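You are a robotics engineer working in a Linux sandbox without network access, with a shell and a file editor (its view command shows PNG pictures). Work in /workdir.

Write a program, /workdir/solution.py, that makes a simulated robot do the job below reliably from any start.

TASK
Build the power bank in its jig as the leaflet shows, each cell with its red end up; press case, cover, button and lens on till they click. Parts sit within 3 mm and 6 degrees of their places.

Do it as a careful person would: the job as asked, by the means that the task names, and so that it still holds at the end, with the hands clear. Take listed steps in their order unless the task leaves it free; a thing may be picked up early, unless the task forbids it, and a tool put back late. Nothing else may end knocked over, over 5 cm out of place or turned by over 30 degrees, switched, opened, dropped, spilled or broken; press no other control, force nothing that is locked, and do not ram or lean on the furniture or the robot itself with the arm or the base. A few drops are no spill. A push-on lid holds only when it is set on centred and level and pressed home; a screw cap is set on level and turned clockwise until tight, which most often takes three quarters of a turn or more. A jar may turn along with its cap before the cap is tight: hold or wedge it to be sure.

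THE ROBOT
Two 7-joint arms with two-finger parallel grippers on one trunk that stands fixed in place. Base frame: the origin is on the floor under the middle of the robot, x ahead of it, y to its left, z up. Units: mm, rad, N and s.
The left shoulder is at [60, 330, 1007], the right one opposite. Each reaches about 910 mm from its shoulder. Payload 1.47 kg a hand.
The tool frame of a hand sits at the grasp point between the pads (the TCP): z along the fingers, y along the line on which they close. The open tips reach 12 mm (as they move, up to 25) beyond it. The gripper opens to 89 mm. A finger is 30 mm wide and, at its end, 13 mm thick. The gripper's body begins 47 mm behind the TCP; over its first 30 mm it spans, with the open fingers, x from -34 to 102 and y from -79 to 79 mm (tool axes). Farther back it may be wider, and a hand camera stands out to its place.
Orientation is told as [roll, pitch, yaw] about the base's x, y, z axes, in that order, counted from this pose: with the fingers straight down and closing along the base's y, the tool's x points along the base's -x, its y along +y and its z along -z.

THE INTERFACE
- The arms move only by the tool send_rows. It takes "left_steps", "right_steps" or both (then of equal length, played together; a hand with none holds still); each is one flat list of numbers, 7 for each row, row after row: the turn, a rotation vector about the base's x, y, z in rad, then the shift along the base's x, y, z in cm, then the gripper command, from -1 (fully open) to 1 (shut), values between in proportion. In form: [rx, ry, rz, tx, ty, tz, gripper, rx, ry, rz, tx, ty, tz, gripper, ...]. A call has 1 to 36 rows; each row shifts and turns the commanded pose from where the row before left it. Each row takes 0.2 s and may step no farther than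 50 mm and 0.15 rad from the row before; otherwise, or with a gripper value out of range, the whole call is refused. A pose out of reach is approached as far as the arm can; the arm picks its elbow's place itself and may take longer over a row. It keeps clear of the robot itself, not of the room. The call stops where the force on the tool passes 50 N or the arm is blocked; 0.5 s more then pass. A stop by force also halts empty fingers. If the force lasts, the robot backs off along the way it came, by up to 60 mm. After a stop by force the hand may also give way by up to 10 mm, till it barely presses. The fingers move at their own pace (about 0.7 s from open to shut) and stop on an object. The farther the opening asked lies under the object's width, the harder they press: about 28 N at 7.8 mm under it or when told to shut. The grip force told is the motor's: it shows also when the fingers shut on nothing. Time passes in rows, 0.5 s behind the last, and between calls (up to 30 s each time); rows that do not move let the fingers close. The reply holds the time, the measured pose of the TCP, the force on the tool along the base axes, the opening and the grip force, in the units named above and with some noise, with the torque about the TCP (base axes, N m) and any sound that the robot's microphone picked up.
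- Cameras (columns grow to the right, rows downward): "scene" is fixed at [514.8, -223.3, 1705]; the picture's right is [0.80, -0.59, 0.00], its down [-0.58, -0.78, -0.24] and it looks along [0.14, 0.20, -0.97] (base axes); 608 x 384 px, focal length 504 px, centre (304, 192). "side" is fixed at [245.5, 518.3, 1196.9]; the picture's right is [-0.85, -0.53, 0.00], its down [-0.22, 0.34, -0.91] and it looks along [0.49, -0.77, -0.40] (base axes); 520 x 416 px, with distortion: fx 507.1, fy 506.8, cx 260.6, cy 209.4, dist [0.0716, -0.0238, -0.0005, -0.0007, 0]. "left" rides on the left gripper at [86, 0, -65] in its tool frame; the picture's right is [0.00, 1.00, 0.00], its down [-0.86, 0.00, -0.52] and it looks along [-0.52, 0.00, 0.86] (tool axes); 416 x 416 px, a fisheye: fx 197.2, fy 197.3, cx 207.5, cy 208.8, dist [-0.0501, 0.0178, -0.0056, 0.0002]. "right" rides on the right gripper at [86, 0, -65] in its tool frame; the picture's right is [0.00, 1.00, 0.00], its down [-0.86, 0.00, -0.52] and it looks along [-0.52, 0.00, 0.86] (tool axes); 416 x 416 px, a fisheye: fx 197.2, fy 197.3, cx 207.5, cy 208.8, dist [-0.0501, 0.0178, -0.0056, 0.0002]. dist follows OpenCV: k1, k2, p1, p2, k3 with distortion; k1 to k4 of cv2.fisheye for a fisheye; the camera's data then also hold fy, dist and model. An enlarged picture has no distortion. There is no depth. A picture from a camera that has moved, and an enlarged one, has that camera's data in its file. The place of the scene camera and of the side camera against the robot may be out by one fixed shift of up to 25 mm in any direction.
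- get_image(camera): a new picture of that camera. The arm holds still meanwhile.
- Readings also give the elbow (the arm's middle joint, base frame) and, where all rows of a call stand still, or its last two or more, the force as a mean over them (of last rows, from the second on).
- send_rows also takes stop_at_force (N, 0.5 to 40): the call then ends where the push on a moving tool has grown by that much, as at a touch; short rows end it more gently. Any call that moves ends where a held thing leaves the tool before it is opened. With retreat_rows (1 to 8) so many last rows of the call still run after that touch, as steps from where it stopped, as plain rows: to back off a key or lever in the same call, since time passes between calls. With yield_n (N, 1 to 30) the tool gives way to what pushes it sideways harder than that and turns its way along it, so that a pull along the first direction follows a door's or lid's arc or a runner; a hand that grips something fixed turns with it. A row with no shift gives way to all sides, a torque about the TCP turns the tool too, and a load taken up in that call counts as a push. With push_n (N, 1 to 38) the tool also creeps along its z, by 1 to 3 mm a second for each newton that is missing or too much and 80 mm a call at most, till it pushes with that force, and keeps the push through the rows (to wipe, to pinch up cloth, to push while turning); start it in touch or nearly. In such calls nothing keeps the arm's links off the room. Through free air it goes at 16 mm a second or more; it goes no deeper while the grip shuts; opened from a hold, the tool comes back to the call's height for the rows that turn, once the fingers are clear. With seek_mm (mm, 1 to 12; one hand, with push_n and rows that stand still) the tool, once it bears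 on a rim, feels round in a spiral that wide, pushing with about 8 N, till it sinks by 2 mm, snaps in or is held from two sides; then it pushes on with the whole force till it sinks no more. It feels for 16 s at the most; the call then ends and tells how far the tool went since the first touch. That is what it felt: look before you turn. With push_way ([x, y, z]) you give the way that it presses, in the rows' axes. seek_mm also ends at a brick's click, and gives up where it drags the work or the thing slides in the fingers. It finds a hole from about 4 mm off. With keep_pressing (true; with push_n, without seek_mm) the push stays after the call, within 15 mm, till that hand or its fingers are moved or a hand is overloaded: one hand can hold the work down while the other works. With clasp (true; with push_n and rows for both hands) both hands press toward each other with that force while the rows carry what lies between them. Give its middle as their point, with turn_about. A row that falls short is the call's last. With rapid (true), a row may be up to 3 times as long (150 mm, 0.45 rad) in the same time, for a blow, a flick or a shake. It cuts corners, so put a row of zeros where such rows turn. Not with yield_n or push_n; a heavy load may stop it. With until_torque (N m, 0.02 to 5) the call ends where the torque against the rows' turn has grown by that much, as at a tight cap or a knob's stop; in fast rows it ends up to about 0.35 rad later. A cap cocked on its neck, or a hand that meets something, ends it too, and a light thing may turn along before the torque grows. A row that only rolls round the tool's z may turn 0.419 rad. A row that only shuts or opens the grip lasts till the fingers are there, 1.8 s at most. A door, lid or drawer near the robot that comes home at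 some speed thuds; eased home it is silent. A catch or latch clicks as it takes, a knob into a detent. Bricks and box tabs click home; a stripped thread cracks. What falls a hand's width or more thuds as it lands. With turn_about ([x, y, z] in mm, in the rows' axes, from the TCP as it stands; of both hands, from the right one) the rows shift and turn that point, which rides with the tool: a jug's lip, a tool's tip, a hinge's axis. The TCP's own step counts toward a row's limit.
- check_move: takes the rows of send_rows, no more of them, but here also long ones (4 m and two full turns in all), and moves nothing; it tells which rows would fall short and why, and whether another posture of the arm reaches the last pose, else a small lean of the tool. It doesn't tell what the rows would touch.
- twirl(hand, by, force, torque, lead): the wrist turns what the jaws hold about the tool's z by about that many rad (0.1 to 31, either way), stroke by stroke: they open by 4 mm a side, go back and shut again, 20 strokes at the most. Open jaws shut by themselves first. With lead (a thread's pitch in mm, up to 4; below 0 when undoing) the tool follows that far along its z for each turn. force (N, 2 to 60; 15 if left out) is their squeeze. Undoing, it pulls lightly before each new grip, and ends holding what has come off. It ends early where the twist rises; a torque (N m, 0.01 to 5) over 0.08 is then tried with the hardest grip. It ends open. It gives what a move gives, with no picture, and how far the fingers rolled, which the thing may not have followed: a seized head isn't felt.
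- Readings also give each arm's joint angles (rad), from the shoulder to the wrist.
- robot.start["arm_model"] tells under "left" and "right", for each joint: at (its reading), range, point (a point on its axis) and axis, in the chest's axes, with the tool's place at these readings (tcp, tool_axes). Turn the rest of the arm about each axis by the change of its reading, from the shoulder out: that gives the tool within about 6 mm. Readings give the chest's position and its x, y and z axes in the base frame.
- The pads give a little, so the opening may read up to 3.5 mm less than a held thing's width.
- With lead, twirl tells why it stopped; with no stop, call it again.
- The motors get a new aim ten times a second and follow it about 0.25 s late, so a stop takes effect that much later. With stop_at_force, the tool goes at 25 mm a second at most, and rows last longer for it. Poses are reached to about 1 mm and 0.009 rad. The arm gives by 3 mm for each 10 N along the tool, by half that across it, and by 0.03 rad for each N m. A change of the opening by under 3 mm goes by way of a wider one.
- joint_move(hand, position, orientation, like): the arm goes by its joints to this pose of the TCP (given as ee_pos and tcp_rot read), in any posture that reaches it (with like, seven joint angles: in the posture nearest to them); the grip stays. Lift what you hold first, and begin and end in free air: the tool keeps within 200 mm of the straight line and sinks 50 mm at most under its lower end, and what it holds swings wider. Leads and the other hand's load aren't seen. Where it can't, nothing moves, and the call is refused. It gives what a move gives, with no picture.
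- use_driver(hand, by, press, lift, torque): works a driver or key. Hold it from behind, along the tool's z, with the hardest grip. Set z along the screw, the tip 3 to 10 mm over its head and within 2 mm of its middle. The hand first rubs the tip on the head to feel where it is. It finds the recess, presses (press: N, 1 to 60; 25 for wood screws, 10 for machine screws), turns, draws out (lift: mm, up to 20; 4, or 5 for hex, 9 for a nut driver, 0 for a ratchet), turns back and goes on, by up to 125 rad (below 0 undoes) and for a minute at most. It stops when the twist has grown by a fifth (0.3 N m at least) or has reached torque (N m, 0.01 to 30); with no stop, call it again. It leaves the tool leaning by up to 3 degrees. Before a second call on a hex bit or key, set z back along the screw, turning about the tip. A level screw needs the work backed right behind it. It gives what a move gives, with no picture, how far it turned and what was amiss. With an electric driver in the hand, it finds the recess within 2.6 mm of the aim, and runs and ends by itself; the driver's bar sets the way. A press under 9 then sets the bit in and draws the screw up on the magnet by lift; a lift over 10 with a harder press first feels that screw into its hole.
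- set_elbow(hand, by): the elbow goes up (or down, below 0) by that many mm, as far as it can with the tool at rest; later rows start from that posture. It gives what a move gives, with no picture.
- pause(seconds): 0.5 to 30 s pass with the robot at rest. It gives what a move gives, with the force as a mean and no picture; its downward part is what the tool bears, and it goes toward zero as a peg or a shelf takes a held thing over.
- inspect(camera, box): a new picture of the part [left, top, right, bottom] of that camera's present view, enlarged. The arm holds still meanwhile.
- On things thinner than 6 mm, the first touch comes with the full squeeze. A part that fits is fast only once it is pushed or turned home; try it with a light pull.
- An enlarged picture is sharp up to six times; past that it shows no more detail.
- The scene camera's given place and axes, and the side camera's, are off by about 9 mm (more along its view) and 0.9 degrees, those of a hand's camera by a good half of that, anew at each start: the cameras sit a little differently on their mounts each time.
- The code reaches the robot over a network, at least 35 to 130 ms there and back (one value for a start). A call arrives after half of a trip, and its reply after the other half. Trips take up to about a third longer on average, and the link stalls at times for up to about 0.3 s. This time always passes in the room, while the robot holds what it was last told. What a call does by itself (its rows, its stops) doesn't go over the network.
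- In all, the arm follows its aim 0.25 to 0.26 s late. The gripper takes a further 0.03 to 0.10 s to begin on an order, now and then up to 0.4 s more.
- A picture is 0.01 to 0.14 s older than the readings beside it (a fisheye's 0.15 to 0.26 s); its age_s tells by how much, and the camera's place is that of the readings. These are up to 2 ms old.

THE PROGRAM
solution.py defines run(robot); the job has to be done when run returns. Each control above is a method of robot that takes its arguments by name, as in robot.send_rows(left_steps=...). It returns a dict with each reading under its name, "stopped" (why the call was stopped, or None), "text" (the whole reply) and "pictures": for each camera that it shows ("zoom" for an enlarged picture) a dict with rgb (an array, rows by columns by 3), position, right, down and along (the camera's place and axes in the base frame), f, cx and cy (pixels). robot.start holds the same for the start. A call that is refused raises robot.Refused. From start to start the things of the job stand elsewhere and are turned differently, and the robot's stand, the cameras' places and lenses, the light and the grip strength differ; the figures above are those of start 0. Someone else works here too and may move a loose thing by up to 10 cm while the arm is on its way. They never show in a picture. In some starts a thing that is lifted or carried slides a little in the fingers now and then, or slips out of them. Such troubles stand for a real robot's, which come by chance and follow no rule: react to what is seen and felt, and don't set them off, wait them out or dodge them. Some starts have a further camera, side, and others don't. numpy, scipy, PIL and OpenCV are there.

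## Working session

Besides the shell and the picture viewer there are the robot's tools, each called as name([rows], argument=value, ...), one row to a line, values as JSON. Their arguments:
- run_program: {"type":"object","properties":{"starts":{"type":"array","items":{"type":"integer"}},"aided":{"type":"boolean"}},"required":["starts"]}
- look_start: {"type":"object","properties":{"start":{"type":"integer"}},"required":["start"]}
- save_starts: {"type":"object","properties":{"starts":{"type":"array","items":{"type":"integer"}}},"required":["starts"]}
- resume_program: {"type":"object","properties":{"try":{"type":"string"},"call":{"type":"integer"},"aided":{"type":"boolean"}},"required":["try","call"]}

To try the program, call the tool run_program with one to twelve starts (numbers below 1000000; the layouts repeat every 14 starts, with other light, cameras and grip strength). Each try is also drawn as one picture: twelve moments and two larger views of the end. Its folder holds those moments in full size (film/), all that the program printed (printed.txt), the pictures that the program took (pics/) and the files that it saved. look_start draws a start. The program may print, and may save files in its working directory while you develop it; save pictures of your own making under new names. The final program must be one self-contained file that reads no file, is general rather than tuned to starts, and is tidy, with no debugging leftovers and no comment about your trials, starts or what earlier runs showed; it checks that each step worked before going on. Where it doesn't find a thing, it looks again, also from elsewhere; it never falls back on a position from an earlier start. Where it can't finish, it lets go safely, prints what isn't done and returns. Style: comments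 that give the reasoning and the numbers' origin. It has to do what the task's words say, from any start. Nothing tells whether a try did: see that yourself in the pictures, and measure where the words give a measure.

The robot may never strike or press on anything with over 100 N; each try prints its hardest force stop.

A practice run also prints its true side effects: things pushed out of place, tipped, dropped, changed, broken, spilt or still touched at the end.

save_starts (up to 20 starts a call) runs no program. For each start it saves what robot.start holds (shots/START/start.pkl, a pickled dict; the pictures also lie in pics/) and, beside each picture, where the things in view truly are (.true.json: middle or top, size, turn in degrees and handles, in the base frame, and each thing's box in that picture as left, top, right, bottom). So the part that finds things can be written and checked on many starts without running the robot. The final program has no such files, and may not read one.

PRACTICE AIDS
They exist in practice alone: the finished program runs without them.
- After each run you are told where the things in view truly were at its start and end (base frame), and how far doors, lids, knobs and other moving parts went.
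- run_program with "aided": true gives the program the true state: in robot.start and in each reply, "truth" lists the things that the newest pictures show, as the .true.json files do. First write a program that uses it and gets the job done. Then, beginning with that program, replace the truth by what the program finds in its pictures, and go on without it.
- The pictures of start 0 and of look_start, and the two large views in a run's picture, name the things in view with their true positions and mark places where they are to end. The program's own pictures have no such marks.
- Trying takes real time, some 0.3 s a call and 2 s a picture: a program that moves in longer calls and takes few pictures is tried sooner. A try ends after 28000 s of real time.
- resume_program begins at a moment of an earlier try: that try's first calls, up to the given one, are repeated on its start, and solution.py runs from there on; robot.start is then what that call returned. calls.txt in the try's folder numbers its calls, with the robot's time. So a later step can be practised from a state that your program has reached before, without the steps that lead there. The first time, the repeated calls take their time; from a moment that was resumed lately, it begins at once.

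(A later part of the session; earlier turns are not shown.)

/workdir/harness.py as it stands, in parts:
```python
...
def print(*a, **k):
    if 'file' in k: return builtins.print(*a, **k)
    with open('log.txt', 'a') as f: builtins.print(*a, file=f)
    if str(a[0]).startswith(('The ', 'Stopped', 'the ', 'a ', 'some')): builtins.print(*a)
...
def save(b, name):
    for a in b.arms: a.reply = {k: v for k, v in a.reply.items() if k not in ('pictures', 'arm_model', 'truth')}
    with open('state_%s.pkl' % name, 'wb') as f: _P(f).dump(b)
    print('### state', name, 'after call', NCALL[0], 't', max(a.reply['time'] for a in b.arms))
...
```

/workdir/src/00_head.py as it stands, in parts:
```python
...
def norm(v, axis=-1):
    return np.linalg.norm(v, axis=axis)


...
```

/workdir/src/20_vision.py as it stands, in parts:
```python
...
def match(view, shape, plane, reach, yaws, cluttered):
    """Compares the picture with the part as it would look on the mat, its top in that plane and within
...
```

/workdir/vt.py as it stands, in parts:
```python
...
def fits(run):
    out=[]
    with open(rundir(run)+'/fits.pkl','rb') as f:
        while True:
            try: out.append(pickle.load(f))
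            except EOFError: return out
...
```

View /workdir/runs/030_start21/film.png

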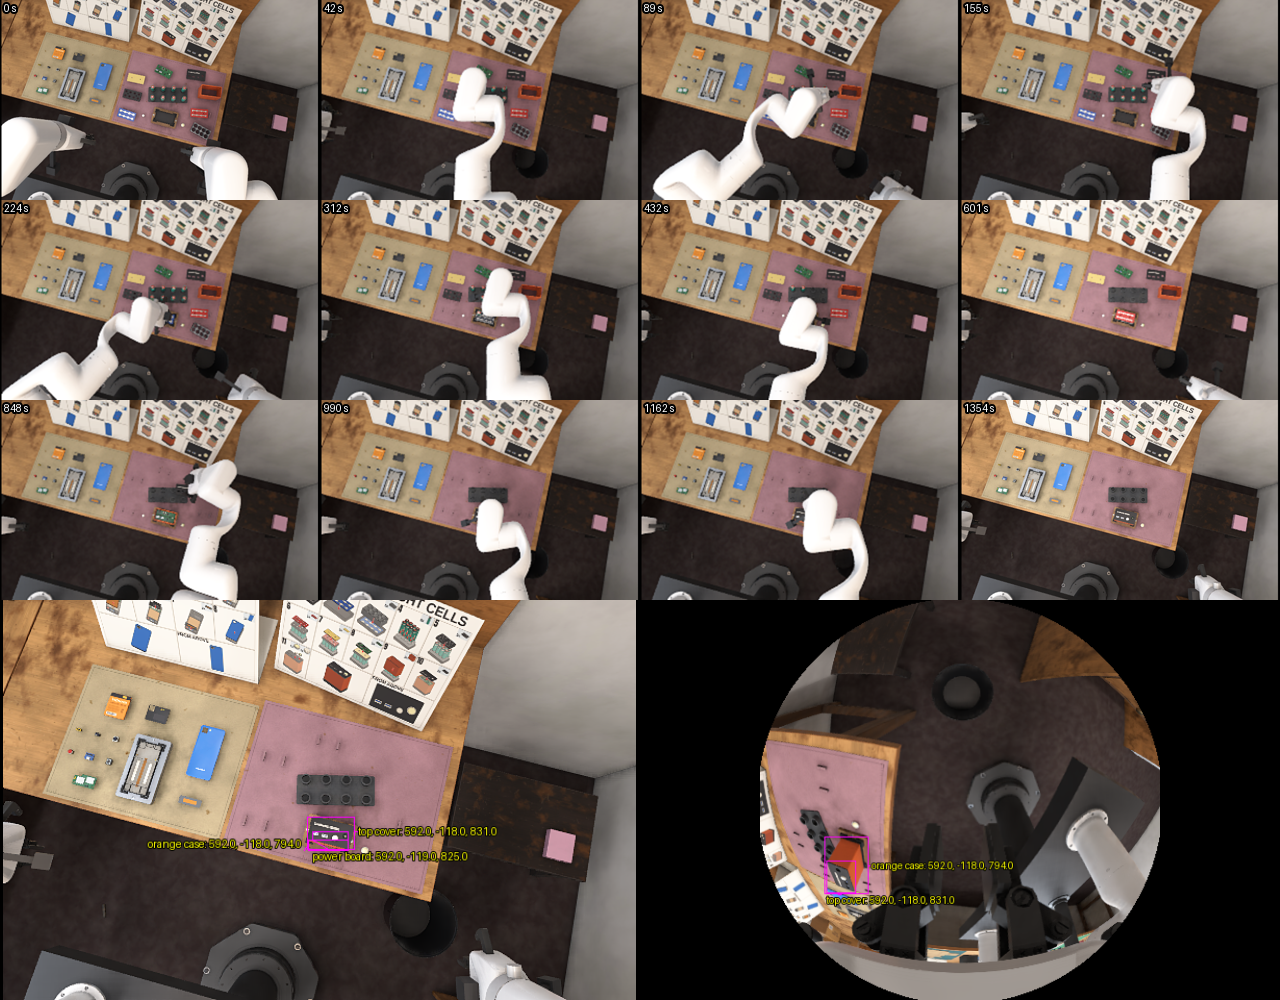

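```bash
cd /workdir && python3 - <<'EOF'
from PIL import Image
ims=[]
for s in (23,25,30):
    im=Image.open(f'runs/030_start{s}/film.png'); print(im.size)
    ims.append(im.crop((200,670,480,910)).resize((560,480),Image.LANCZOS))
    ims.append(im.crop((740,700,1020,940)).resize((560,480),Image.LANCZOS))
W=Image.new('RGB',(1680,960))
for i,m in enumerate(ims): W.paste(m,((i//2)*560,(i%2)*480))
W.save('/tmp/a.png')
EOF
for s in 23 26; do echo "--- $s"; awk '/== 1 /,/== 2 /' runs/030_start$s/log.txt | cut -c1-190; done; echo; awk '/== 10 /,/== 12 /' runs/030_start29/log.txt | cut -c1-190
```

```text
(1280, 1000)
(1280, 1000)
(1280, 1000)
--- 23
== 1 grey cell spacer  call 97 t 204 view 26
  plan Seat right cost 0 w 46 depth 10 pitch 0 at [0. 0. 0.] tilt 0 592.31 -303.91 759.49|r-0.0 p-0.0 y91.8 -> 591.70 -118.26 772.83|r0.0 p0.0 y89.9
the grey cell spacer is not where it was seen; trying again
  examine 0.42 0.49 600.56 -284.38 759.50|r1.3 p0.7 y91.4 views [30, 31, 32]
  examine 0.40 0.70 600.03 -262.91 759.25|r1.2 p0.4 y91.4 views [30, 31, 32]
  plan Seat right cost 0 w 46 depth 10 pitch 0 at [0. 0. 0.] tilt 1 600.03 -262.91 759.25|r1.2 p0.4 y91.4 -> 591.70 -118.26 772.83|r0.0 p0.0 y89.9
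  closed 45.6 16.3 [0.1 0.2 1.7] off [ 1.52  0.1  -0.52]
  in hand q 0.59 [ 0.4  -1.38  0.37] [-0.6   0.34  0.11] 45.6 16.2
  set (0, 0) release -3.0 at [0.73 0.07 5.97] [-0.4 -0.1  0.6] False
  in hand q 0.59 [ 0.01 -0.02  0.03] [-0.02 -0.04  0.02] 45.6 16.8
  set (0, 0) release -3.0 at [0.84 0.47 6.1 ] [-0.1  0.3  1.3] False
  in hand q 0.58 [-0.01  0.    0.01] [ 0.03 -0.05 -0.04] 45.6 16.5
  set (0.9, 0) release -3.0 at [0.24 0.25 6.1 ] [-0.4 -0.2  0.4] False
  in hand q 0.58 [-0.01 -0.01 -0.02] [-0.02 -0.04  0.  ] 45.6 15.9
  set (-0.9, 0) release -3.0 at [ 0.85 -0.17  6.18] [-0.1  0.4  0.3] False
  in hand q 0.60 [-0.  0.  0.] [ 0.   -0.03 -0.02] 45.6 16.6
  set (0, 0.9) release -3.0 at [ 0.74 -0.28  5.58] [ 0.1 -0.3  0. ] False
  in hand q 0.58 [-0.06 -0.01  0.04] [-0.04 -0.36 -0.01] 45.6 16.3
  set (0, -0.9) release -3.0 at [0.44 0.39 6.02] [-0.7  0.5  1.1] False
  in hand q 0.59 [-0.02  0.03 -0.02] [ 0.07 -0.05 -0.06] 45.6 16.2
  set (0, 0) release -3.0 at [0.33 0.56 5.91] [0.9 0.4 0.8] False
the grey cell spacer would not go into its place; trying again
  examine 0.72 0.99 599.01 -240.76 759.63|r0.9 p0.1 y91.2 views [41, 42, 43]
  plan Seat right cost 0 w 46 depth 10 pitch 0 at [0. 0. 0.] tilt 1 599.01 -240.76 759.63|r0.9 p0.1 y91.2 -> 591.70 -118.26 772.83|r0.0 p0.0 y89.9
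  closed 45.7 16.6 [-0.5  0.9  0.6] off [ 0.04 -0.45  0.04]
  in hand q 0.90 [-0.18  0.03  0.01] [-0.17 -0.03  0.1 ] 45.7 16.9
  set (0, 0) release -3.0 at [ 0.71 -0.37 -0.45] [-0.3  0.6  0.7] False
  check True [-0.36 -0.76  0.04] [-0.05 -0.15 -0.25] z over mat 35.4
   at 592.46 -118.62 772.83|r-0.0 p-0.1 y89.7 [ 0.76 -0.36 -0.  ]
== 2 cell  call 210 t 459 view 47
--- 26
== 1 grey cell spacer  call 96 t 209 view 26
  plan Seat right cost 5 w 46 depth 10 pitch -5 at [0. 0. 0.] tilt 5 569.36 -293.97 759.08|r0.0 p-0.0 y70.9 -> 592.05 -118.30 772.39|r0.0 p0.0 y90.0
the grey cell spacer is not where it was seen; trying again
  plan Seat right cost 5 w 46 depth 10 pitch -5 at [0. 0. 0.] tilt 5 576.97 -287.93 758.85|r0.0 p0.0 y71.8 -> 592.05 -118.30 772.39|r0.0 p0.0 y90.0
  closed 45.7 16.1 [-0.4 -0.6  0.6] off [1.35 0.46 0.06]
  in hand q 0.61 [ 0.47 -1.2   0.54] [-0.12  0.09  0.32] 45.7 16.4
  set (0, 0) release -3.0 at [1.27 0.34 5.94] [-0.1  0.2  0.8] False
  in hand q 0.60 [ 0.01 -0.   -0.03] [-0.04 -0.04 -0.01] 45.7 16.7
  set (0, 0) release -3.0 at [0.77 0.14 5.82] [-0.2  0.3  0.1] False
  in hand q 0.61 [-0.02  0.    0.02] [ 0.    0.   -0.01] 45.7 16.4
  set (0.9, 0) release -3.0 at [ 0.37 -0.48  6.14] [-0.4 -0.6  0.5] False
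  in hand q 0.62 [ 0.02 -0.   -0.01] [ 0.   -0.01 -0.01] 45.7 16.4
  set (-0.9, 0) release -3.0 at [0.27 0.34 6.13] [ 0.7 -0.2  0.6] False
  in hand q 0.62 [-0.02 -0.    0.01] [-0.02 -0.04 -0.01] 45.7 16.6
  set (0, 0.9) release -3.0 at [0.37 0.31 5.74] [-0.5  0.4  0. ] False
  in hand q 0.60 [-0.05 -0.01  0.03] [-0.02 -0.37 -0.03] 45.7 16.7
  set (0, -0.9) release -3.0 at [0.17 0.67 5.98] [1.  0.2 0.3] False
  in hand q 0.62 [ 0.01  0.02 -0.  ] [-0.    0.01 -0.01] 45.7 16.3
  set (0, 0) release -3.0 at [0.56 0.08 5.77] [-0.2  0.  -0.5] False
the grey cell spacer would not go into its place; trying again
  examine 0.66 0.99 583.62 -267.99 758.94|r0.5 p0.3 y71.7 views [37, 38, 39]
  plan Seat right cost 5 w 46 depth 10 pitch -5 at [0. 0. 0.] tilt 5 583.62 -267.99 758.94|r0.5 p0.3 y71.7 -> 592.05 -118.30 772.39|r0.0 p0.0 y90.0
  closed 45.6 16.3 [0. 0. 0.] off [ 0.56  0.01 -0.16]
  in hand q 0.90 [ 0.51 -0.54 -0.19] [-0.27  0.12  0.1 ] 45.6 15.7
  set (0, 0) release -3.0 at [ 0.39  0.16 -0.27] [-1.4 -0.4  4.5] True
  check True [ 0.26 -0.52  0.28] [-0.03 -0.12 -0.08] z over mat 35.7
   at 592.57 -118.04 772.53|r-0.0 p0.0 y89.9 [0.52 0.26 0.15]
== 2 cell  call 201 t 415 view 43

== 10 black cell spacer  call 559 t 1148 view 112
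  plan Seat left cost 0 w 46 depth 7 pitch 0 at [0. 0. 0.] tilt 0 670.56 61.59 747.91|r0.0 p0.0 y100.2 -> 592.12 -117.90 816.57|r0.0 p0.0 y89.8
  closed 45.5 21.8 [-1.   0.3  0.8] off [-0.21  0.15 -1.03]
the left arm INJECTED DROP of black cell spacer at row 9, [603. -92. 857.]; trying again
  examine 0.37 0.76 603.93 -87.94 826.18|r-0.1 p0.0 y91.3 views [114, 115, 116]
  plan Seat right cost 0 w 46 depth 7 pitch 0 at [0. 0. 0.] tilt 0 603.93 -87.94 826.18|r-0.1 p0.0 y91.3 -> 592.12 -117.90 816.57|r0.0 p0.0 y89.8
  closed 45.8 21.8 [-0.2  0.1  0.2] off [-2.32  0.07  0.86]
  in hand q 0.99 [ 0.15  2.29 -0.1 ] [-0.07  0.04  0.03] 45.8 21.7
  set (0, 0) release -3.0 at [-0.51  0.04 -0.31] [-0.1 -1.   5.3] True
  check True [-0.2   0.5  -0.12] [ 0.28 -0.05  0.03] z over mat 79.3
   at 591.62 -118.12 816.53|r0.1 p0.0 y89.8 [-0.5  -0.22 -0.04]
== 11 red contact plate  call 608 t 1258 view 120
  plan Seat right cost 20 w 86 depth 4.0 pitch 20 at [0. 0. 0.] tilt 20 663.82 -297.54 745.39|r0.0 p-0.1 y81.9 -> 591.62 -118.12 818.37|r0.0 p0.0 y89.8
  closed 85.8 10.9 [-0.5 -0.1  0.2] off [-0.66  0.13 -0.35]
  in hand q 1.00 [ 0.25 -0.49  2.46] [ 1.42 -1.46  0.13] 85.8 10.5
  set (0, 0) release 6.9 at [ 0.36 -0.51  6.61] [-0.7  0.8  0. ] True
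  check True [-0.36 -0.25 -0.35] [-0.23  0.33 -0.25] z over mat 80.9
   at 591.88 -118.52 818.14|r-0.1 p0.1 y89.5 [ 0.26 -0.41 -0.23]
== 12 insulating plate  call 632 t 1294 view 124
```

View /tmp/a.png

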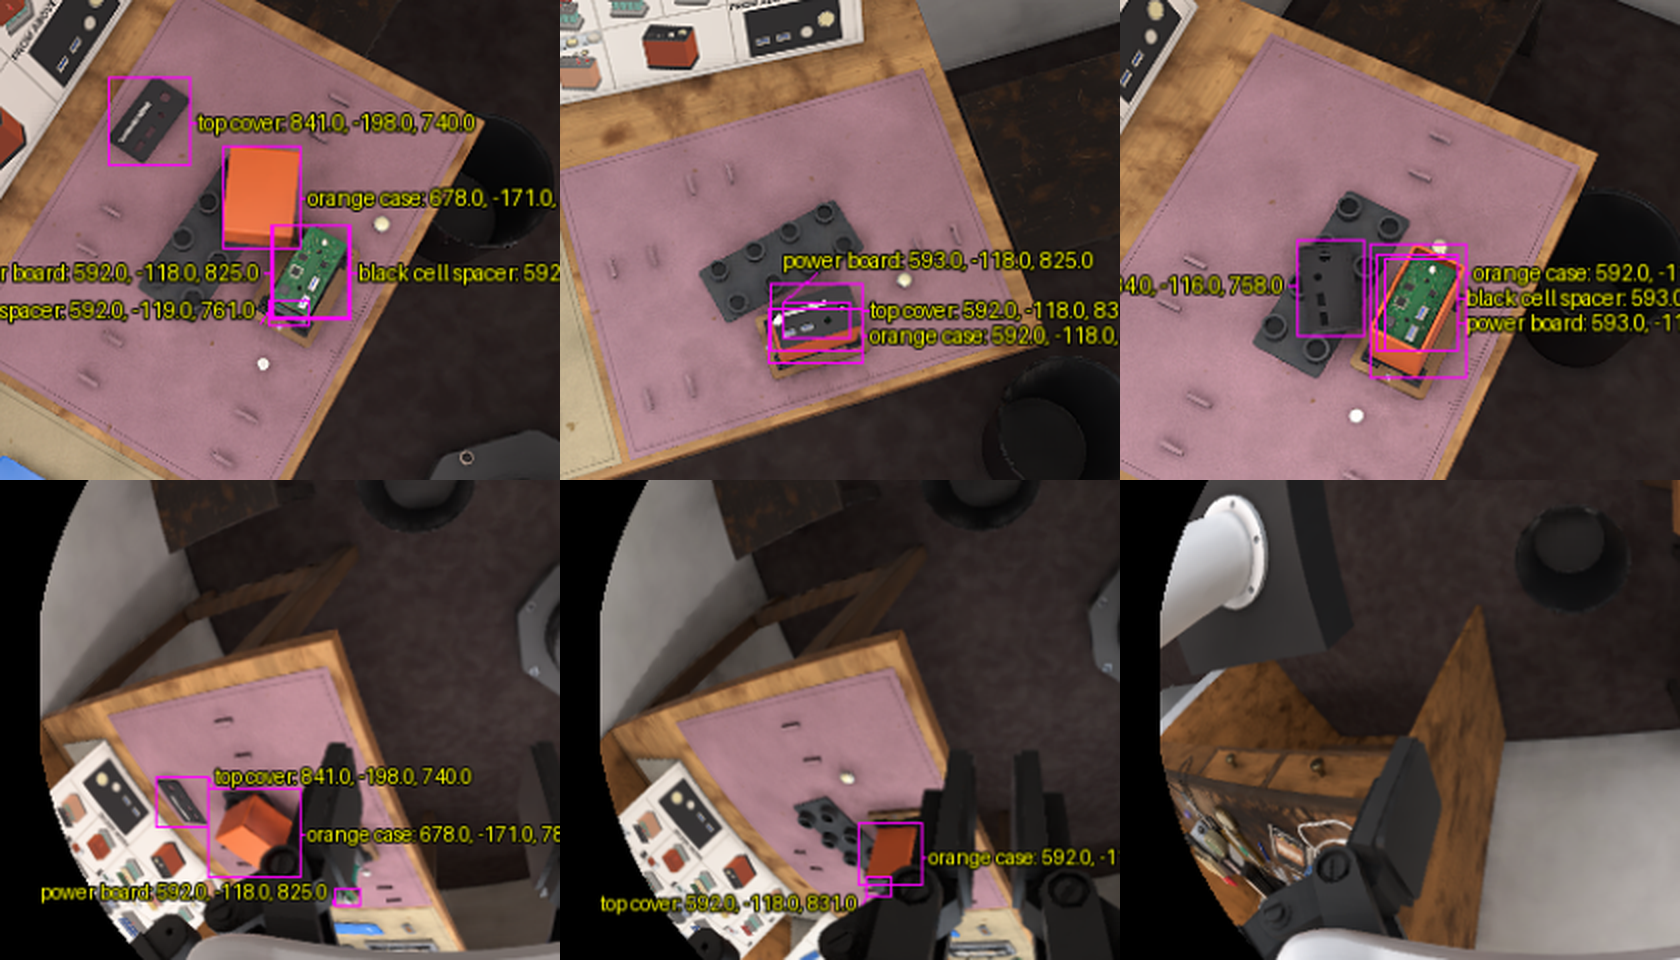

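```bash
cd /workdir && awk '$1>=643 && $1<=690' runs/030_start29/moves.txt | sed 's/ q \[.*\] {/ {/; s/stopped in row.*/STOP/' | cut -c1-170 | head -42; python3 - <<'EOF'
from vt import *
import glob, collections
Q=collections.defaultdict(list)
for d in glob.glob('runs/030_*')+glob.glob('runs/029_*'):
    r=d.split('/')[1].replace('_start','.')
    for f in fits(r):
        lw=tuple(f['leeway'])
        if 'start' in f['kw'] and len(f['views'])==1 and f['shape']!='CELL': Q[f['shape'],'astray' if lw[2]==5 and f['shape'] not in('BLUE','RED','YELLOW','BOARD') or lw[2]==3 else ''].append(f['q'])
for k,v in sorted(Q.items()): print(k,len(v),np.sort(v)[:9])
EOF
```

```text
643 1316.7 left to [759.03  66.1  763.99] err [-0.03 -1.1  -0.49] rot 0.22 w 88.6 F [0.2 0.6 0.2] str 597 {} 
644 1317.7 left to [759.25  66.73 763.99] err [-0.35 -1.73 -0.59] rot 0.22 w 88.6 F [ 0.2 -0.4 -0.1] str 597 {} 
645 1319.1 left to [759.32  65.9  758.85] err [-0.72 -0.7   0.15] rot 0.37 w 88.6 F [ 0.3 -0.5 -0.5] str 597 {'pace': 2, 'force': 3.5} 
647 1321.5 left to [759.27  65.85 770.86] err [ 0.03 -1.35 -0.66] rot 0.35 w 85.9 F [-0.4 -0.6  0. ] str 596 {'pace': 5} 
648 1324.9 left to [ 595.65 -118.85  857.07] err [ 0.45 -1.95 -0.87] rot 0.27 w 85.9 F [-0.1  0.3 -0.1] str 565 {'pace': 30} 
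651 1328.0 left to [ 595.29 -118.32  842.31] err [ 0.11 -0.68  0.29] rot 0.27 w 85.9 F [ 0.5  0.4 -0.2] str 564 {'pace': 3, 'force': 6} 
652 1329.0 left to [ 595.24 -118.04  842.39] err [-1.34 -0.36 -0.19] rot 0.19 w 85.9 F [0.3 0.2 0.2] str 564 {} 
653 1330.0 left to [ 596.21 -117.98  842.39] err [-1.01 -0.22 -0.09] rot 0.19 w 85.9 F [ 0.2  0.  -0.5] str 565 {} 
654 1332.3 left to [ 595.29 -118.32  836.31] err [-0.79 -1.38  3.09] rot 0.32 w 85.9 F [0.2 0.  1.3] str 564 {'pace': 1, 'force': 3.5} STOP
655 1333.5 left to [ 595.29 -118.32  846.31] err [-1.19 -2.78  0.09] rot 0.27 w 85.9 F [ 0.9 -0.4 -0.3] str 565 {'pace': 5} 
658 1336.0 left to [ 595.32 -118.37  842.36] err [-1.92 -1.73  0.14] rot 0.41 w 85.9 F [ 0.3 -0.4 -0.1] str 565 {'pace': 3, 'force': 6} 
659 1337.0 left to [ 596.33 -117.47  842.38] err [-1.33 -0.93 -0.98] rot 0.34 w 85.9 F [0.8 0.1 0.5] str 565 {} 
660 1339.3 left to [ 595.32 -118.37  836.36] err [-0.22 -1.43  3.14] rot 0.36 w 85.9 F [ 0.7 -0.2  1.6] str 564 {'pace': 1, 'force': 3.5} STOP
661 1340.5 left to [ 595.32 -118.37  846.36] err [-0.02 -2.23  0.34] rot 0.41 w 85.9 F [0.2 0.5 0.5] str 565 {'pace': 5} 
664 1343.0 left to [ 596.19 -118.34  842.27] err [ 0.51 -1.76  0.23] rot 0.31 w 85.9 F [ 0.9  0.4 -0.2] str 565 {'pace': 3, 'force': 6} 
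665 1344.1 left to [ 595.93 -117.41  842.31] err [ 0.07 -1.19  0.29] rot 0.26 w 85.9 F [0.1 0.4 0.9] str 565 {} 
666 1346.3 left to [ 596.19 -118.34  836.27] err [-0.99 -1.06  3.43] rot 0.31 w 85.9 F [0.3 0.7 0.2] str 565 {'pace': 1, 'force': 3.5} STOP
667 1347.5 left to [ 596.19 -118.34  846.27] err [-0.79 -0.86 -0.27] rot 0.31 w 85.9 F [-0.1 -0.7  0.2] str 566 {'pace': 5} 
670 1350.0 left to [ 594.4  -118.38  842.3 ] err [-0.1  -1.32 -1.8 ] rot 0.40 w 85.9 F [ 0.2 -0.1  0. ] str 564 {'pace': 3, 'force': 6} 
671 1351.0 left to [ 594.46 -117.69  841.99] err [ 0.14 -0.61 -0.39] rot 0.33 w 85.9 F [ 0.2  0.7 -0.5] str 564 {} 
672 1353.0 left to [ 594.4  -118.38  836.3 ] err [ 0.4  -1.62  3.  ] rot 0.33 w 85.9 F [-0.4  0.5  3.1] str 564 {'pace': 1, 'force': 3.5} 
673 1354.0 left to [ 594.4  -118.38  835.34] err [ 0.7  -1.82  3.86] rot 0.39 w 85.9 F [-0.4  0.1  4.3] str 564 {'pace': 2, 'force': 7} 
675 1356.9 left to [ 594.4  -118.38  851.34] err [-1.7  -1.32  1.46] rot 0.34 w 88.8 F [-0.4 -0.7  0.1] str 565 {'pace': 5} 
676 1359.2 left to [ 551.94 -113.91  892.72] err [ 0.26 -0.89  0.68] rot 0.26 w 88.8 F [ 0.3 -0.1 -0.1] str 579 {'pace': 40.0} 
679 1364.8 left to [400.   420.1  967.17] err [ 0.1  -0.2   4.83] rot 0.29 w 88.8 F [-0.1  0.3  0.3] str 345 {'pace': 40.0} 
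680 1368.5 right to [590.99 -97.11 941.21] err [-0.19 -3.19  4.49] rot 0.17 w 88.9 F [ 0.4  0.3 -0.3] str 535 {'pace': 40.0} 
683 1374.8 right to [ 537.19 -139.8   927.18] err [-0.29  0.9   2.02] rot 0.35 w 88.9 F [ 0.2  0.3 -0.1] str 379 {'pace': 40.0} 
686 1381.2 right to [ 605.6  -133.8   941.21] err [-1.3  -0.8   1.29] rot 0.27 w 88.9 F [-0.3  0.  -0.3] str 535 {'pace': 40.0} 
689 1397.6 right to [ 581.7  -119.34  860.37] err [-1.4   0.24  2.33] rot 0.26 w 88.9 F [ 0.2  0.1 -0.2] str 513 {'pace': 40.0} 
('BLACK', '') 32 [0.14 0.14 0.24 0.96 0.99 1.   1.   1.   1.  ]
('BLACK', 'astray') 20 [0.93 0.94 0.96 0.96 0.96 0.96 0.96 0.97 0.97]
('BLUE', '') 54 [0.93 0.96 0.97 0.97 0.99 0.99 0.99 0.99 0.99]
('BOARD', '') 48 [0.85 0.89 0.9  0.91 0.91 0.94 0.95 0.95 0.95]
('BUTTON', '') 26 [0.72 0.75 0.78 0.81 0.81 0.81 0.84 0.84 0.84]
('BUTTON', 'astray') 21 [1. 1. 1. 1. 1. 1. 1. 1. 1.]
('CASE', '') 30 [0.97 0.98 1.   1.   1.   1.   1.   1.   1.  ]
('CASE', 'astray') 18 [0.97 0.99 1.   1.   1.   1.   1.   1.   1.  ]
('COVER', '') 28 [0.73 0.85 0.91 0.94 0.94 0.95 0.96 0.97 0.97]
('COVER', 'astray') 21 [0.85 0.86 0.88 0.88 0.92 0.93 0.95 0.96 0.97]
('GREY', '') 33 [0.14 0.15 0.31 0.71 0.72 0.97 0.97 0.98 0.98]
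('GREY', 'astray') 20 [0.7  0.97 0.97 0.97 0.97 0.98 0.98 0.98 0.98]
('JIG', '') 15 [0.98 0.99 0.99 0.99 0.99 0.99 0.99 0.99 1.  ]
('LENS', '') 24 [0.64 0.67 0.67 0.69 0.69 0.72 0.75 0.75 0.75]
('LENS', 'astray') 29 [0.   0.61 0.67 0.67 0.67 0.67 0.67 0.67 0.67]
('RED', '') 48 [0.79 0.81 0.85 0.88 0.94 0.95 0.95 0.95 0.95]
('YELLOW', '') 49 [0.91 0.95 0.97 0.97 0.97 0.97 0.97 0.97 0.98]
```

```bash
cd /workdir && cat > t27.py <<'EOF'
import glob,re,numpy as np
np.set_printoptions(precision=2,suppress=True)
def vec(s): return np.array([float(x) for x in s.split()])
rows=[]
allE={'left':[],'right':[]}
for f in glob.glob('runs/03*/moves.txt')+glob.glob('runs/029*/moves.txt')+glob.glob('runs/027*/moves.txt'):
    M=[]
    for l in open(f):
        m=re.match(r'(\d+) ([\d.]+) (\w+) to \[(.*?)\] err \[(.*?)\] rot ([\d.]+) w ([\d.]+) F \[(.*?)\] str (\d+) q \[(.*?)\] (\{.*?\})(.*)',l)
        if m: M.append(dict(call=int(m[1]),t=float(m[2]),side=m[3],to=vec(m[4]),e=vec(m[5]),F=vec(m[8]),kw=eval(m[11]),stop=m[12].strip(),q=vec(m[10].replace(',',' '))))
    for i,m in enumerate(M):
        if m['kw'].get('pace')==3 and not m['stop'] and i>2:
            j=i+1
            while j<len(M) and not M[j]['kw'] and np.linalg.norm(M[j]['to']-m['to'])<4: j+=1
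            if j<len(M) and M[j]['kw'].get('force') in (3.5,2.5,7) and np.linalg.norm((M[j]['to']-m['to'])[:2])<.05:
                d=M[j]; last=M[j-1]
                rows.append((m['e'][:2],last['e'][:2],M[i-1]['e'][:2],M[i-2]['e'][:2],d['e'][:2],j-i-1,d['kw']['pace'],np.linalg.norm(d['F']),m['side'],abs((d['to']-m['to'])[2]),bool(d['stop'])))
for name,sel in (('pick',lambda r:r[6]==2 and not r[10]),('set',lambda r:r[6]==1),('left',lambda r:r[8]=='left'),('right',lambda r:r[8]=='right')):
    R=[r for r in rows if sel(r)]
    y=np.concatenate([r[4] for r in R]); X=np.stack([np.concatenate([r[k] for r in R]) for k in range(4)],1)
    print(name,len(R),'sd y %.2f'%y.std(),'sd X',X.std(0),'mean',np.mean([r[4] for r in R],0))
    for cols in ([0],[1],[0,1],[0,1,2,3]):
        c=np.linalg.lstsq(X[:,cols],y,rcond=None)[0]; print('  ',cols,c,'resid %.2f'%(y-X[:,cols]@c).std())
    n=np.linalg.norm([r[4] for r in R],axis=1); print('   |e|>1: %.2f >1.3: %.2f >1.6: %.2f'%tuple((n>t).mean() for t in (1,1.3,1.6)))
EOF
python3 t27.py; head -c 700 runs/030_start29/calls.txt; grep -h "set (" runs/03*/log.txt runs/029*/log.txt | awk '{print $NF}' | sort | uniq -c
```

```text
pick 473 sd y 0.56 sd X [0.65 0.47 0.93 0.94] mean [-0.03 -0.04]
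   [0] [0.27] resid 0.53
   [1] [0.48] resid 0.52
   [0, 1] [0.11 0.38] resid 0.51
   [0, 1, 2, 3] [0.05 0.33 0.06 0.09] resid 0.50
   |e|>1: 0.20 >1.3: 0.08 >1.6: 0.02
set 466 sd y 0.47 sd X [0.58 0.43 0.91 0.6 ] mean [ 0.06 -0.  ]
   [0] [0.16] resid 0.46
   [1] [0.29] resid 0.45
   [0, 1] [0.04 0.26] resid 0.45
   [0, 1, 2, 3] [0.02 0.25 0.01 0.07] resid 0.45
   |e|>1: 0.10 >1.3: 0.04 >1.6: 0.01
left 154 sd y 0.54 sd X [0.66 0.52 0.96 1.11] mean [-0.04 -0.17]
   [0] [0.28] resid 0.51
   [1] [0.47] resid 0.48
   [0, 1] [0.09 0.4 ] resid 0.48
   [0, 1, 2, 3] [0.01 0.31 0.04 0.11] resid 0.47
   |e|>1: 0.21 >1.3: 0.08 >1.6: 0.02
right 821 sd y 0.51 sd X [0.61 0.44 0.91 0.73] mean [0.03 0.01]
   [0] [0.22] resid 0.49
   [1] [0.38] resid 0.48
   [0, 1] [0.08 0.31] resid 0.48
   [0, 1, 2, 3] [0.04 0.29 0.04 0.08] resid 0.48
   |e|>1: 0.13 >1.3: 0.05 >1.6: 0.02
1 3.7 s send_rows
2 7.3 s send_rows
3 8.4 s pause
4 8.5 s inspect
5 10.0 s send_rows
6 12.1 s joint_move
7 14.5 s send_rows
8 15.6 s pause
9 15.7 s inspect
10 19.4 s send_rows
11 20.5 s pause
12 20.6 s inspect
13 23.6 s send_rows
14 24.7 s pause
15 24.8 s inspect
16 27.1 s send_rows
17 28.2 s pause
18 28.3 s inspect
19 30.4 s send_rows
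20 31.5 s pause
21 31.6 s inspect
22 35.0 s send_rows
23 36.2 s pause
24 36.3 s inspect
25 38.7 s send_rows
26 39.8 s pause
27 40.0 s inspect
28 43.9 s send_rows
29 45.0 s pause
30 45.1 s inspect
31 58.2 s send_rows
32 62.9 s send_rows
33 64.0 s pause
34 64.2 s inspect
35 66.3 s send_rows
36 67.4 s pause
37 67.5 s inspect
38 71.2 s send_rows
39 72.3 s pause
40     32 False
    248 True
```

```bash
cd /workdir && for s in 27 29; do echo "--- $s"; grep -v "^   at\|in hand\|^  check True\|heard: snap" runs/030_start$s/log.txt | awk '/INJECTED DROP of cell/{p=1} /^== /{p=0} p' | cut -c1-175; done; echo; grep -B4 -A8 "left the tool;" runs/030_start31/log.txt | cut -c1-170 | head -16
```

```text
--- 27
the right arm INJECTED DROP of cell at row 4, [ 648. -155.  903.]; trying again
  rod 0.00 [ 676.77 -146.61   63.59] [ 0.29 -0.18 -0.94]
  rod 0.00 [812.52 -40.51   0.  ] [0. 0. 1.]
  rod 0.00 [ 683.11 -150.96   51.44] [-0.13  0.11  0.99]
  examine 0.86 1.00 646.27 -151.36 801.81|r-0.0 p-0.0 y-0.0 views [39, 40, 41]
  plan Seat right cost 0.0 w 18.3 depth 9 pitch 0 at [0. 0. 0.] tilt 0 646.27 -151.36 801.81|r-0.0 p-0.0 y-0.0 -> 603.32 -85.89 815.95|r0.0 p0.0 y0.3
  closed 18.2 12.0 [ 0.4  0.2 -0.5] off [-0.12 -0.29 -0.79]
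  set (0, 0) release 11.4 at [ 0.24  0.96 11.37] [-0.2 -0.3 -0.7] True
the right arm INJECTED DROP of cell at row 5, [ 656. -121.  907.]; trying again
  rod 0.00 [581.82 -85.99   0.  ] [0. 0. 1.]
  rod 0.00 [812.41 -41.11   0.  ] [0. 0. 1.]
  rod 0.00 [ 643.7  -110.27    0.  ] [0. 0. 1.]
  examine 0.85 0.91 643.22 -115.66 801.68|r0.0 p0.0 y-0.0 views [66, 67, 68]
  plan Seat right cost 0.0 w 18.3 depth 9 pitch 0 at [0. 0. 0.] tilt 0 643.22 -115.66 801.68|r0.0 p0.0 y-0.0 -> 581.82 -85.99 815.95|r0.0 p0.0 y0.3
  closed 18.5 11.6 [-0.3  0.   0.6] off [1.81 0.34 0.23]
  set (0, 0) release 9.8 at [-0.03 -0.25  9.84] [ 0.4  0.4 -0.2] True
--- 29
the right arm INJECTED DROP of cell at row 3, [ 640. -178.  903.]; trying again
  rod 0.00 [602.47 -85.8    0.  ] [0. 0. 1.]
  rod 0.66 [ 616.1  -192.87    8.55] [-0.88 -0.45 -0.13]
  plan Rest right cost 74.0 w 18.3 depth 4 pitch 40 at [28.  0.  0.] tilt 48 616.10 -192.87 745.72|r0.0 p7.7 y-153.0 -> 583.54 -297.43 769.67|r120.0 p-90.0 y0.0
  closed 18.0 19.8 [0.9 0.3 0.2] off [ 0.57  1.27 -0.55]
  rod 0.00 [ 584.05 -296.99    0.  ] [0. 0. 1.]
  examine 0.85 1.00 585.86 -299.74 801.61|r0.0 p0.0 y0.0 views [39, 40, 41]
  plan Seat right cost 0.0 w 18.3 depth 9 pitch 0 at [0. 0. 0.] tilt 0 585.86 -299.74 801.61|r0.0 p0.0 y0.0 -> 602.47 -85.80 815.77|r0.0 p0.0 y-0.0
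  closed 17.8 27.6 [ 0.7 -0.3 -0.5] off [-0.99  0.85 -0.1 ]
  set (0, 0) release 10.8 at [ 0.64 -0.65 11.14] [-0.5  0.6 -0.4] True
the right arm INJECTED DROP of cell at row 3, [ 626. -114.  906.]; trying again
  rod 0.81 [ 649.25 -127.54   14.99] [-0.99  0.09  0.12]
  plan Rest right cost 49.0 w 18.3 depth 7 pitch 40 at [18.  0.  0.] tilt 33 649.25 -127.54 752.16|r0.0 p-6.9 y174.7 -> 583.54 -297.43 769.67|r120.0 p-90.0 y0.0
a finger landed before it got round the cell; trying again
  rod 0.93 [ 658.48 -128.43   15.2 ] [ 0.99 -0.09 -0.09]
  plan Rest right cost 9.0 w 18.3 depth 7 pitch 0 at [18.  0.  0.] tilt 5 658.48 -128.43 752.37|r-0.0 p5.0 y-5.3 -> 583.54 -297.43 746.32|r0.0 p0.0 y0.0
something was in the way of the hand; trying again
  rod 0.92 [ 658.55 -128.46   15.76] [ 0.99 -0.09 -0.1 ]
  plan Rest right cost 9.0 w 18.3 depth 7 pitch 0 at [18.  0.  0.] tilt 6 658.55 -128.46 752.93|r-0.0 p5.5 y-5.3 -> 583.54 -297.43 746.32|r0.0 p0.0 y0.0
a finger landed before it got round the cell; trying again
  rod 0.92 [ 658.47 -128.11   15.18] [ 0.99 -0.08 -0.09]
  plan Rest right cost 31.0 w 18.3 depth 7 pitch 20 at [-22.   0.   0.] tilt 15 658.47 -128.11 752.35|r0.0 p5.0 y-4.7 -> 583.54 -297.43 746.32|r0.0 p0.0 y0.0
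  closed 18.1 19.8 [0.3 0.4 0.4] off [-0.13  0.04  4.46]
  rod 0.75 [ 584.63 -297.29    5.86] [ 1.   -0.01  0.01]
  plan Rest right cost 61.0 w 18.3 depth 4 pitch -30 at [-22.   0.   0.] tilt 29 584.63 -297.29 743.03|r-0.0 p-0.8 y-0.7 -> 583.54 -297.43 769.67|r0.0 p-90.0 y0.0
  closed 17.8 19.3 [ 0.6 -0.6  0. ] off [-0.63 -0.65  1.23]
  rod 0.00 [ 584.12 -298.01    0.  ] [0. 0. 1.]
  examine 0.82 1.00 580.71 -297.99 801.21|r0.0 p0.0 y0.0 views [77, 78, 79]
  plan Seat right cost 0.0 w 18.3 depth 9 pitch 0 at [0. 0. 0.] tilt 0 580.71 -297.99 801.21|r0.0 p0.0 y0.0 -> 602.43 -128.80 815.77|r0.0 p0.0 y-0.0
  closed 18.0 28.0 [-0.3 -0.1 -0.4] off [-0.68  1.34  1.31]
  set (0, 0) release 9.6 at [-0.58 -0.64  9.93] [ 0.1 -0.2 -0.3] True
the right arm INJECTED DROP of cell at row 1, [ 699. -101.  867.]; trying again
  rod 0.00 [ 580.93 -128.79    0.  ] [0. 0. 1.]
  rod 0.23 [ 699.35 -100.71   50.18] [ 0. -0.  1.]
  examine 0.89 1.00 699.36 -100.70 805.33|r0.0 p0.0 y0.0 views [100, 101, 102]
  plan Seat right cost 0.0 w 18.3 depth 9 pitch 0 at [0. 0. 0.] tilt 0 699.36 -100.70 805.33|r0.0 p0.0 y0.0 -> 580.93 -128.79 815.77|r0.0 p0.0 y-0.0
  closed 18.0 28.2 [-0.1  0.1 -0.7] off [ 0.47  0.77 -0.6 ]
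  set (0, 0) release 10.8 at [ 0.84 -0.06 11.58] [0.6 0.  0. ] True

   at 592.55 -117.00 750.23|r-0.0 p0.1 y89.9 [ 0.57  1.06 -0.24]
== 1 grey cell spacer  call 88 t 187 view 23
  plan Seat right cost 0 w 46 depth 10 pitch 0 at [0. 0. 0.] tilt 0 574.99 -303.31 759.15|r-0.0 p-0.0 y90.0 -> 591.98 -118.06 772.68|r0.0 p0.0 y90.0
  closed 45.5 16.4 [-0.4 -0.3  1.1] off [ 0.4  -0.31  0.11]
   [call 101 t=211.6 send_rows] stopped in row 7 (right hand): the held thing left the tool; the commanded pose is now the measured one {}
the right arm stopped in row 7 (right hand): the held thing left the tool; the commanded pose is now the measured one; trying again
  examine 0.75 0.99 571.07 -303.41 758.87|r0.5 p0.1 y83.2 views [25, 26, 27]
  plan Seat right cost 0 w 46 depth 10 pitch 0 at [0. 0. 0.] tilt 0 571.07 -303.41 758.87|r0.5 p0.1 y83.2 -> 591.98 -118.06 772.68|r0.0 p0.0 y90.0
  closed 45.5 16.6 [-0.6 -0.5  0.7] off [ 1.02 -1.23 -0.21]
  in hand q 0.96 [-0.01 -0.99 -0.03] [-0.61  0.    0.03] 45.5 16.8
  set (0, 0) release -3.0 at [ 0.71 -0.25 -0.28] [-0.8 -0.5  3.8] True
  check True [-0.39 -0.77 -0.09] [ 0.21 -0.12 -0.07] z over mat 35.3
   at 592.74 -118.46 772.65|r0.0 p-0.0 y89.9 [ 0.76 -0.4  -0.03]
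== 2 cell  call 135 t 296 view 31
```

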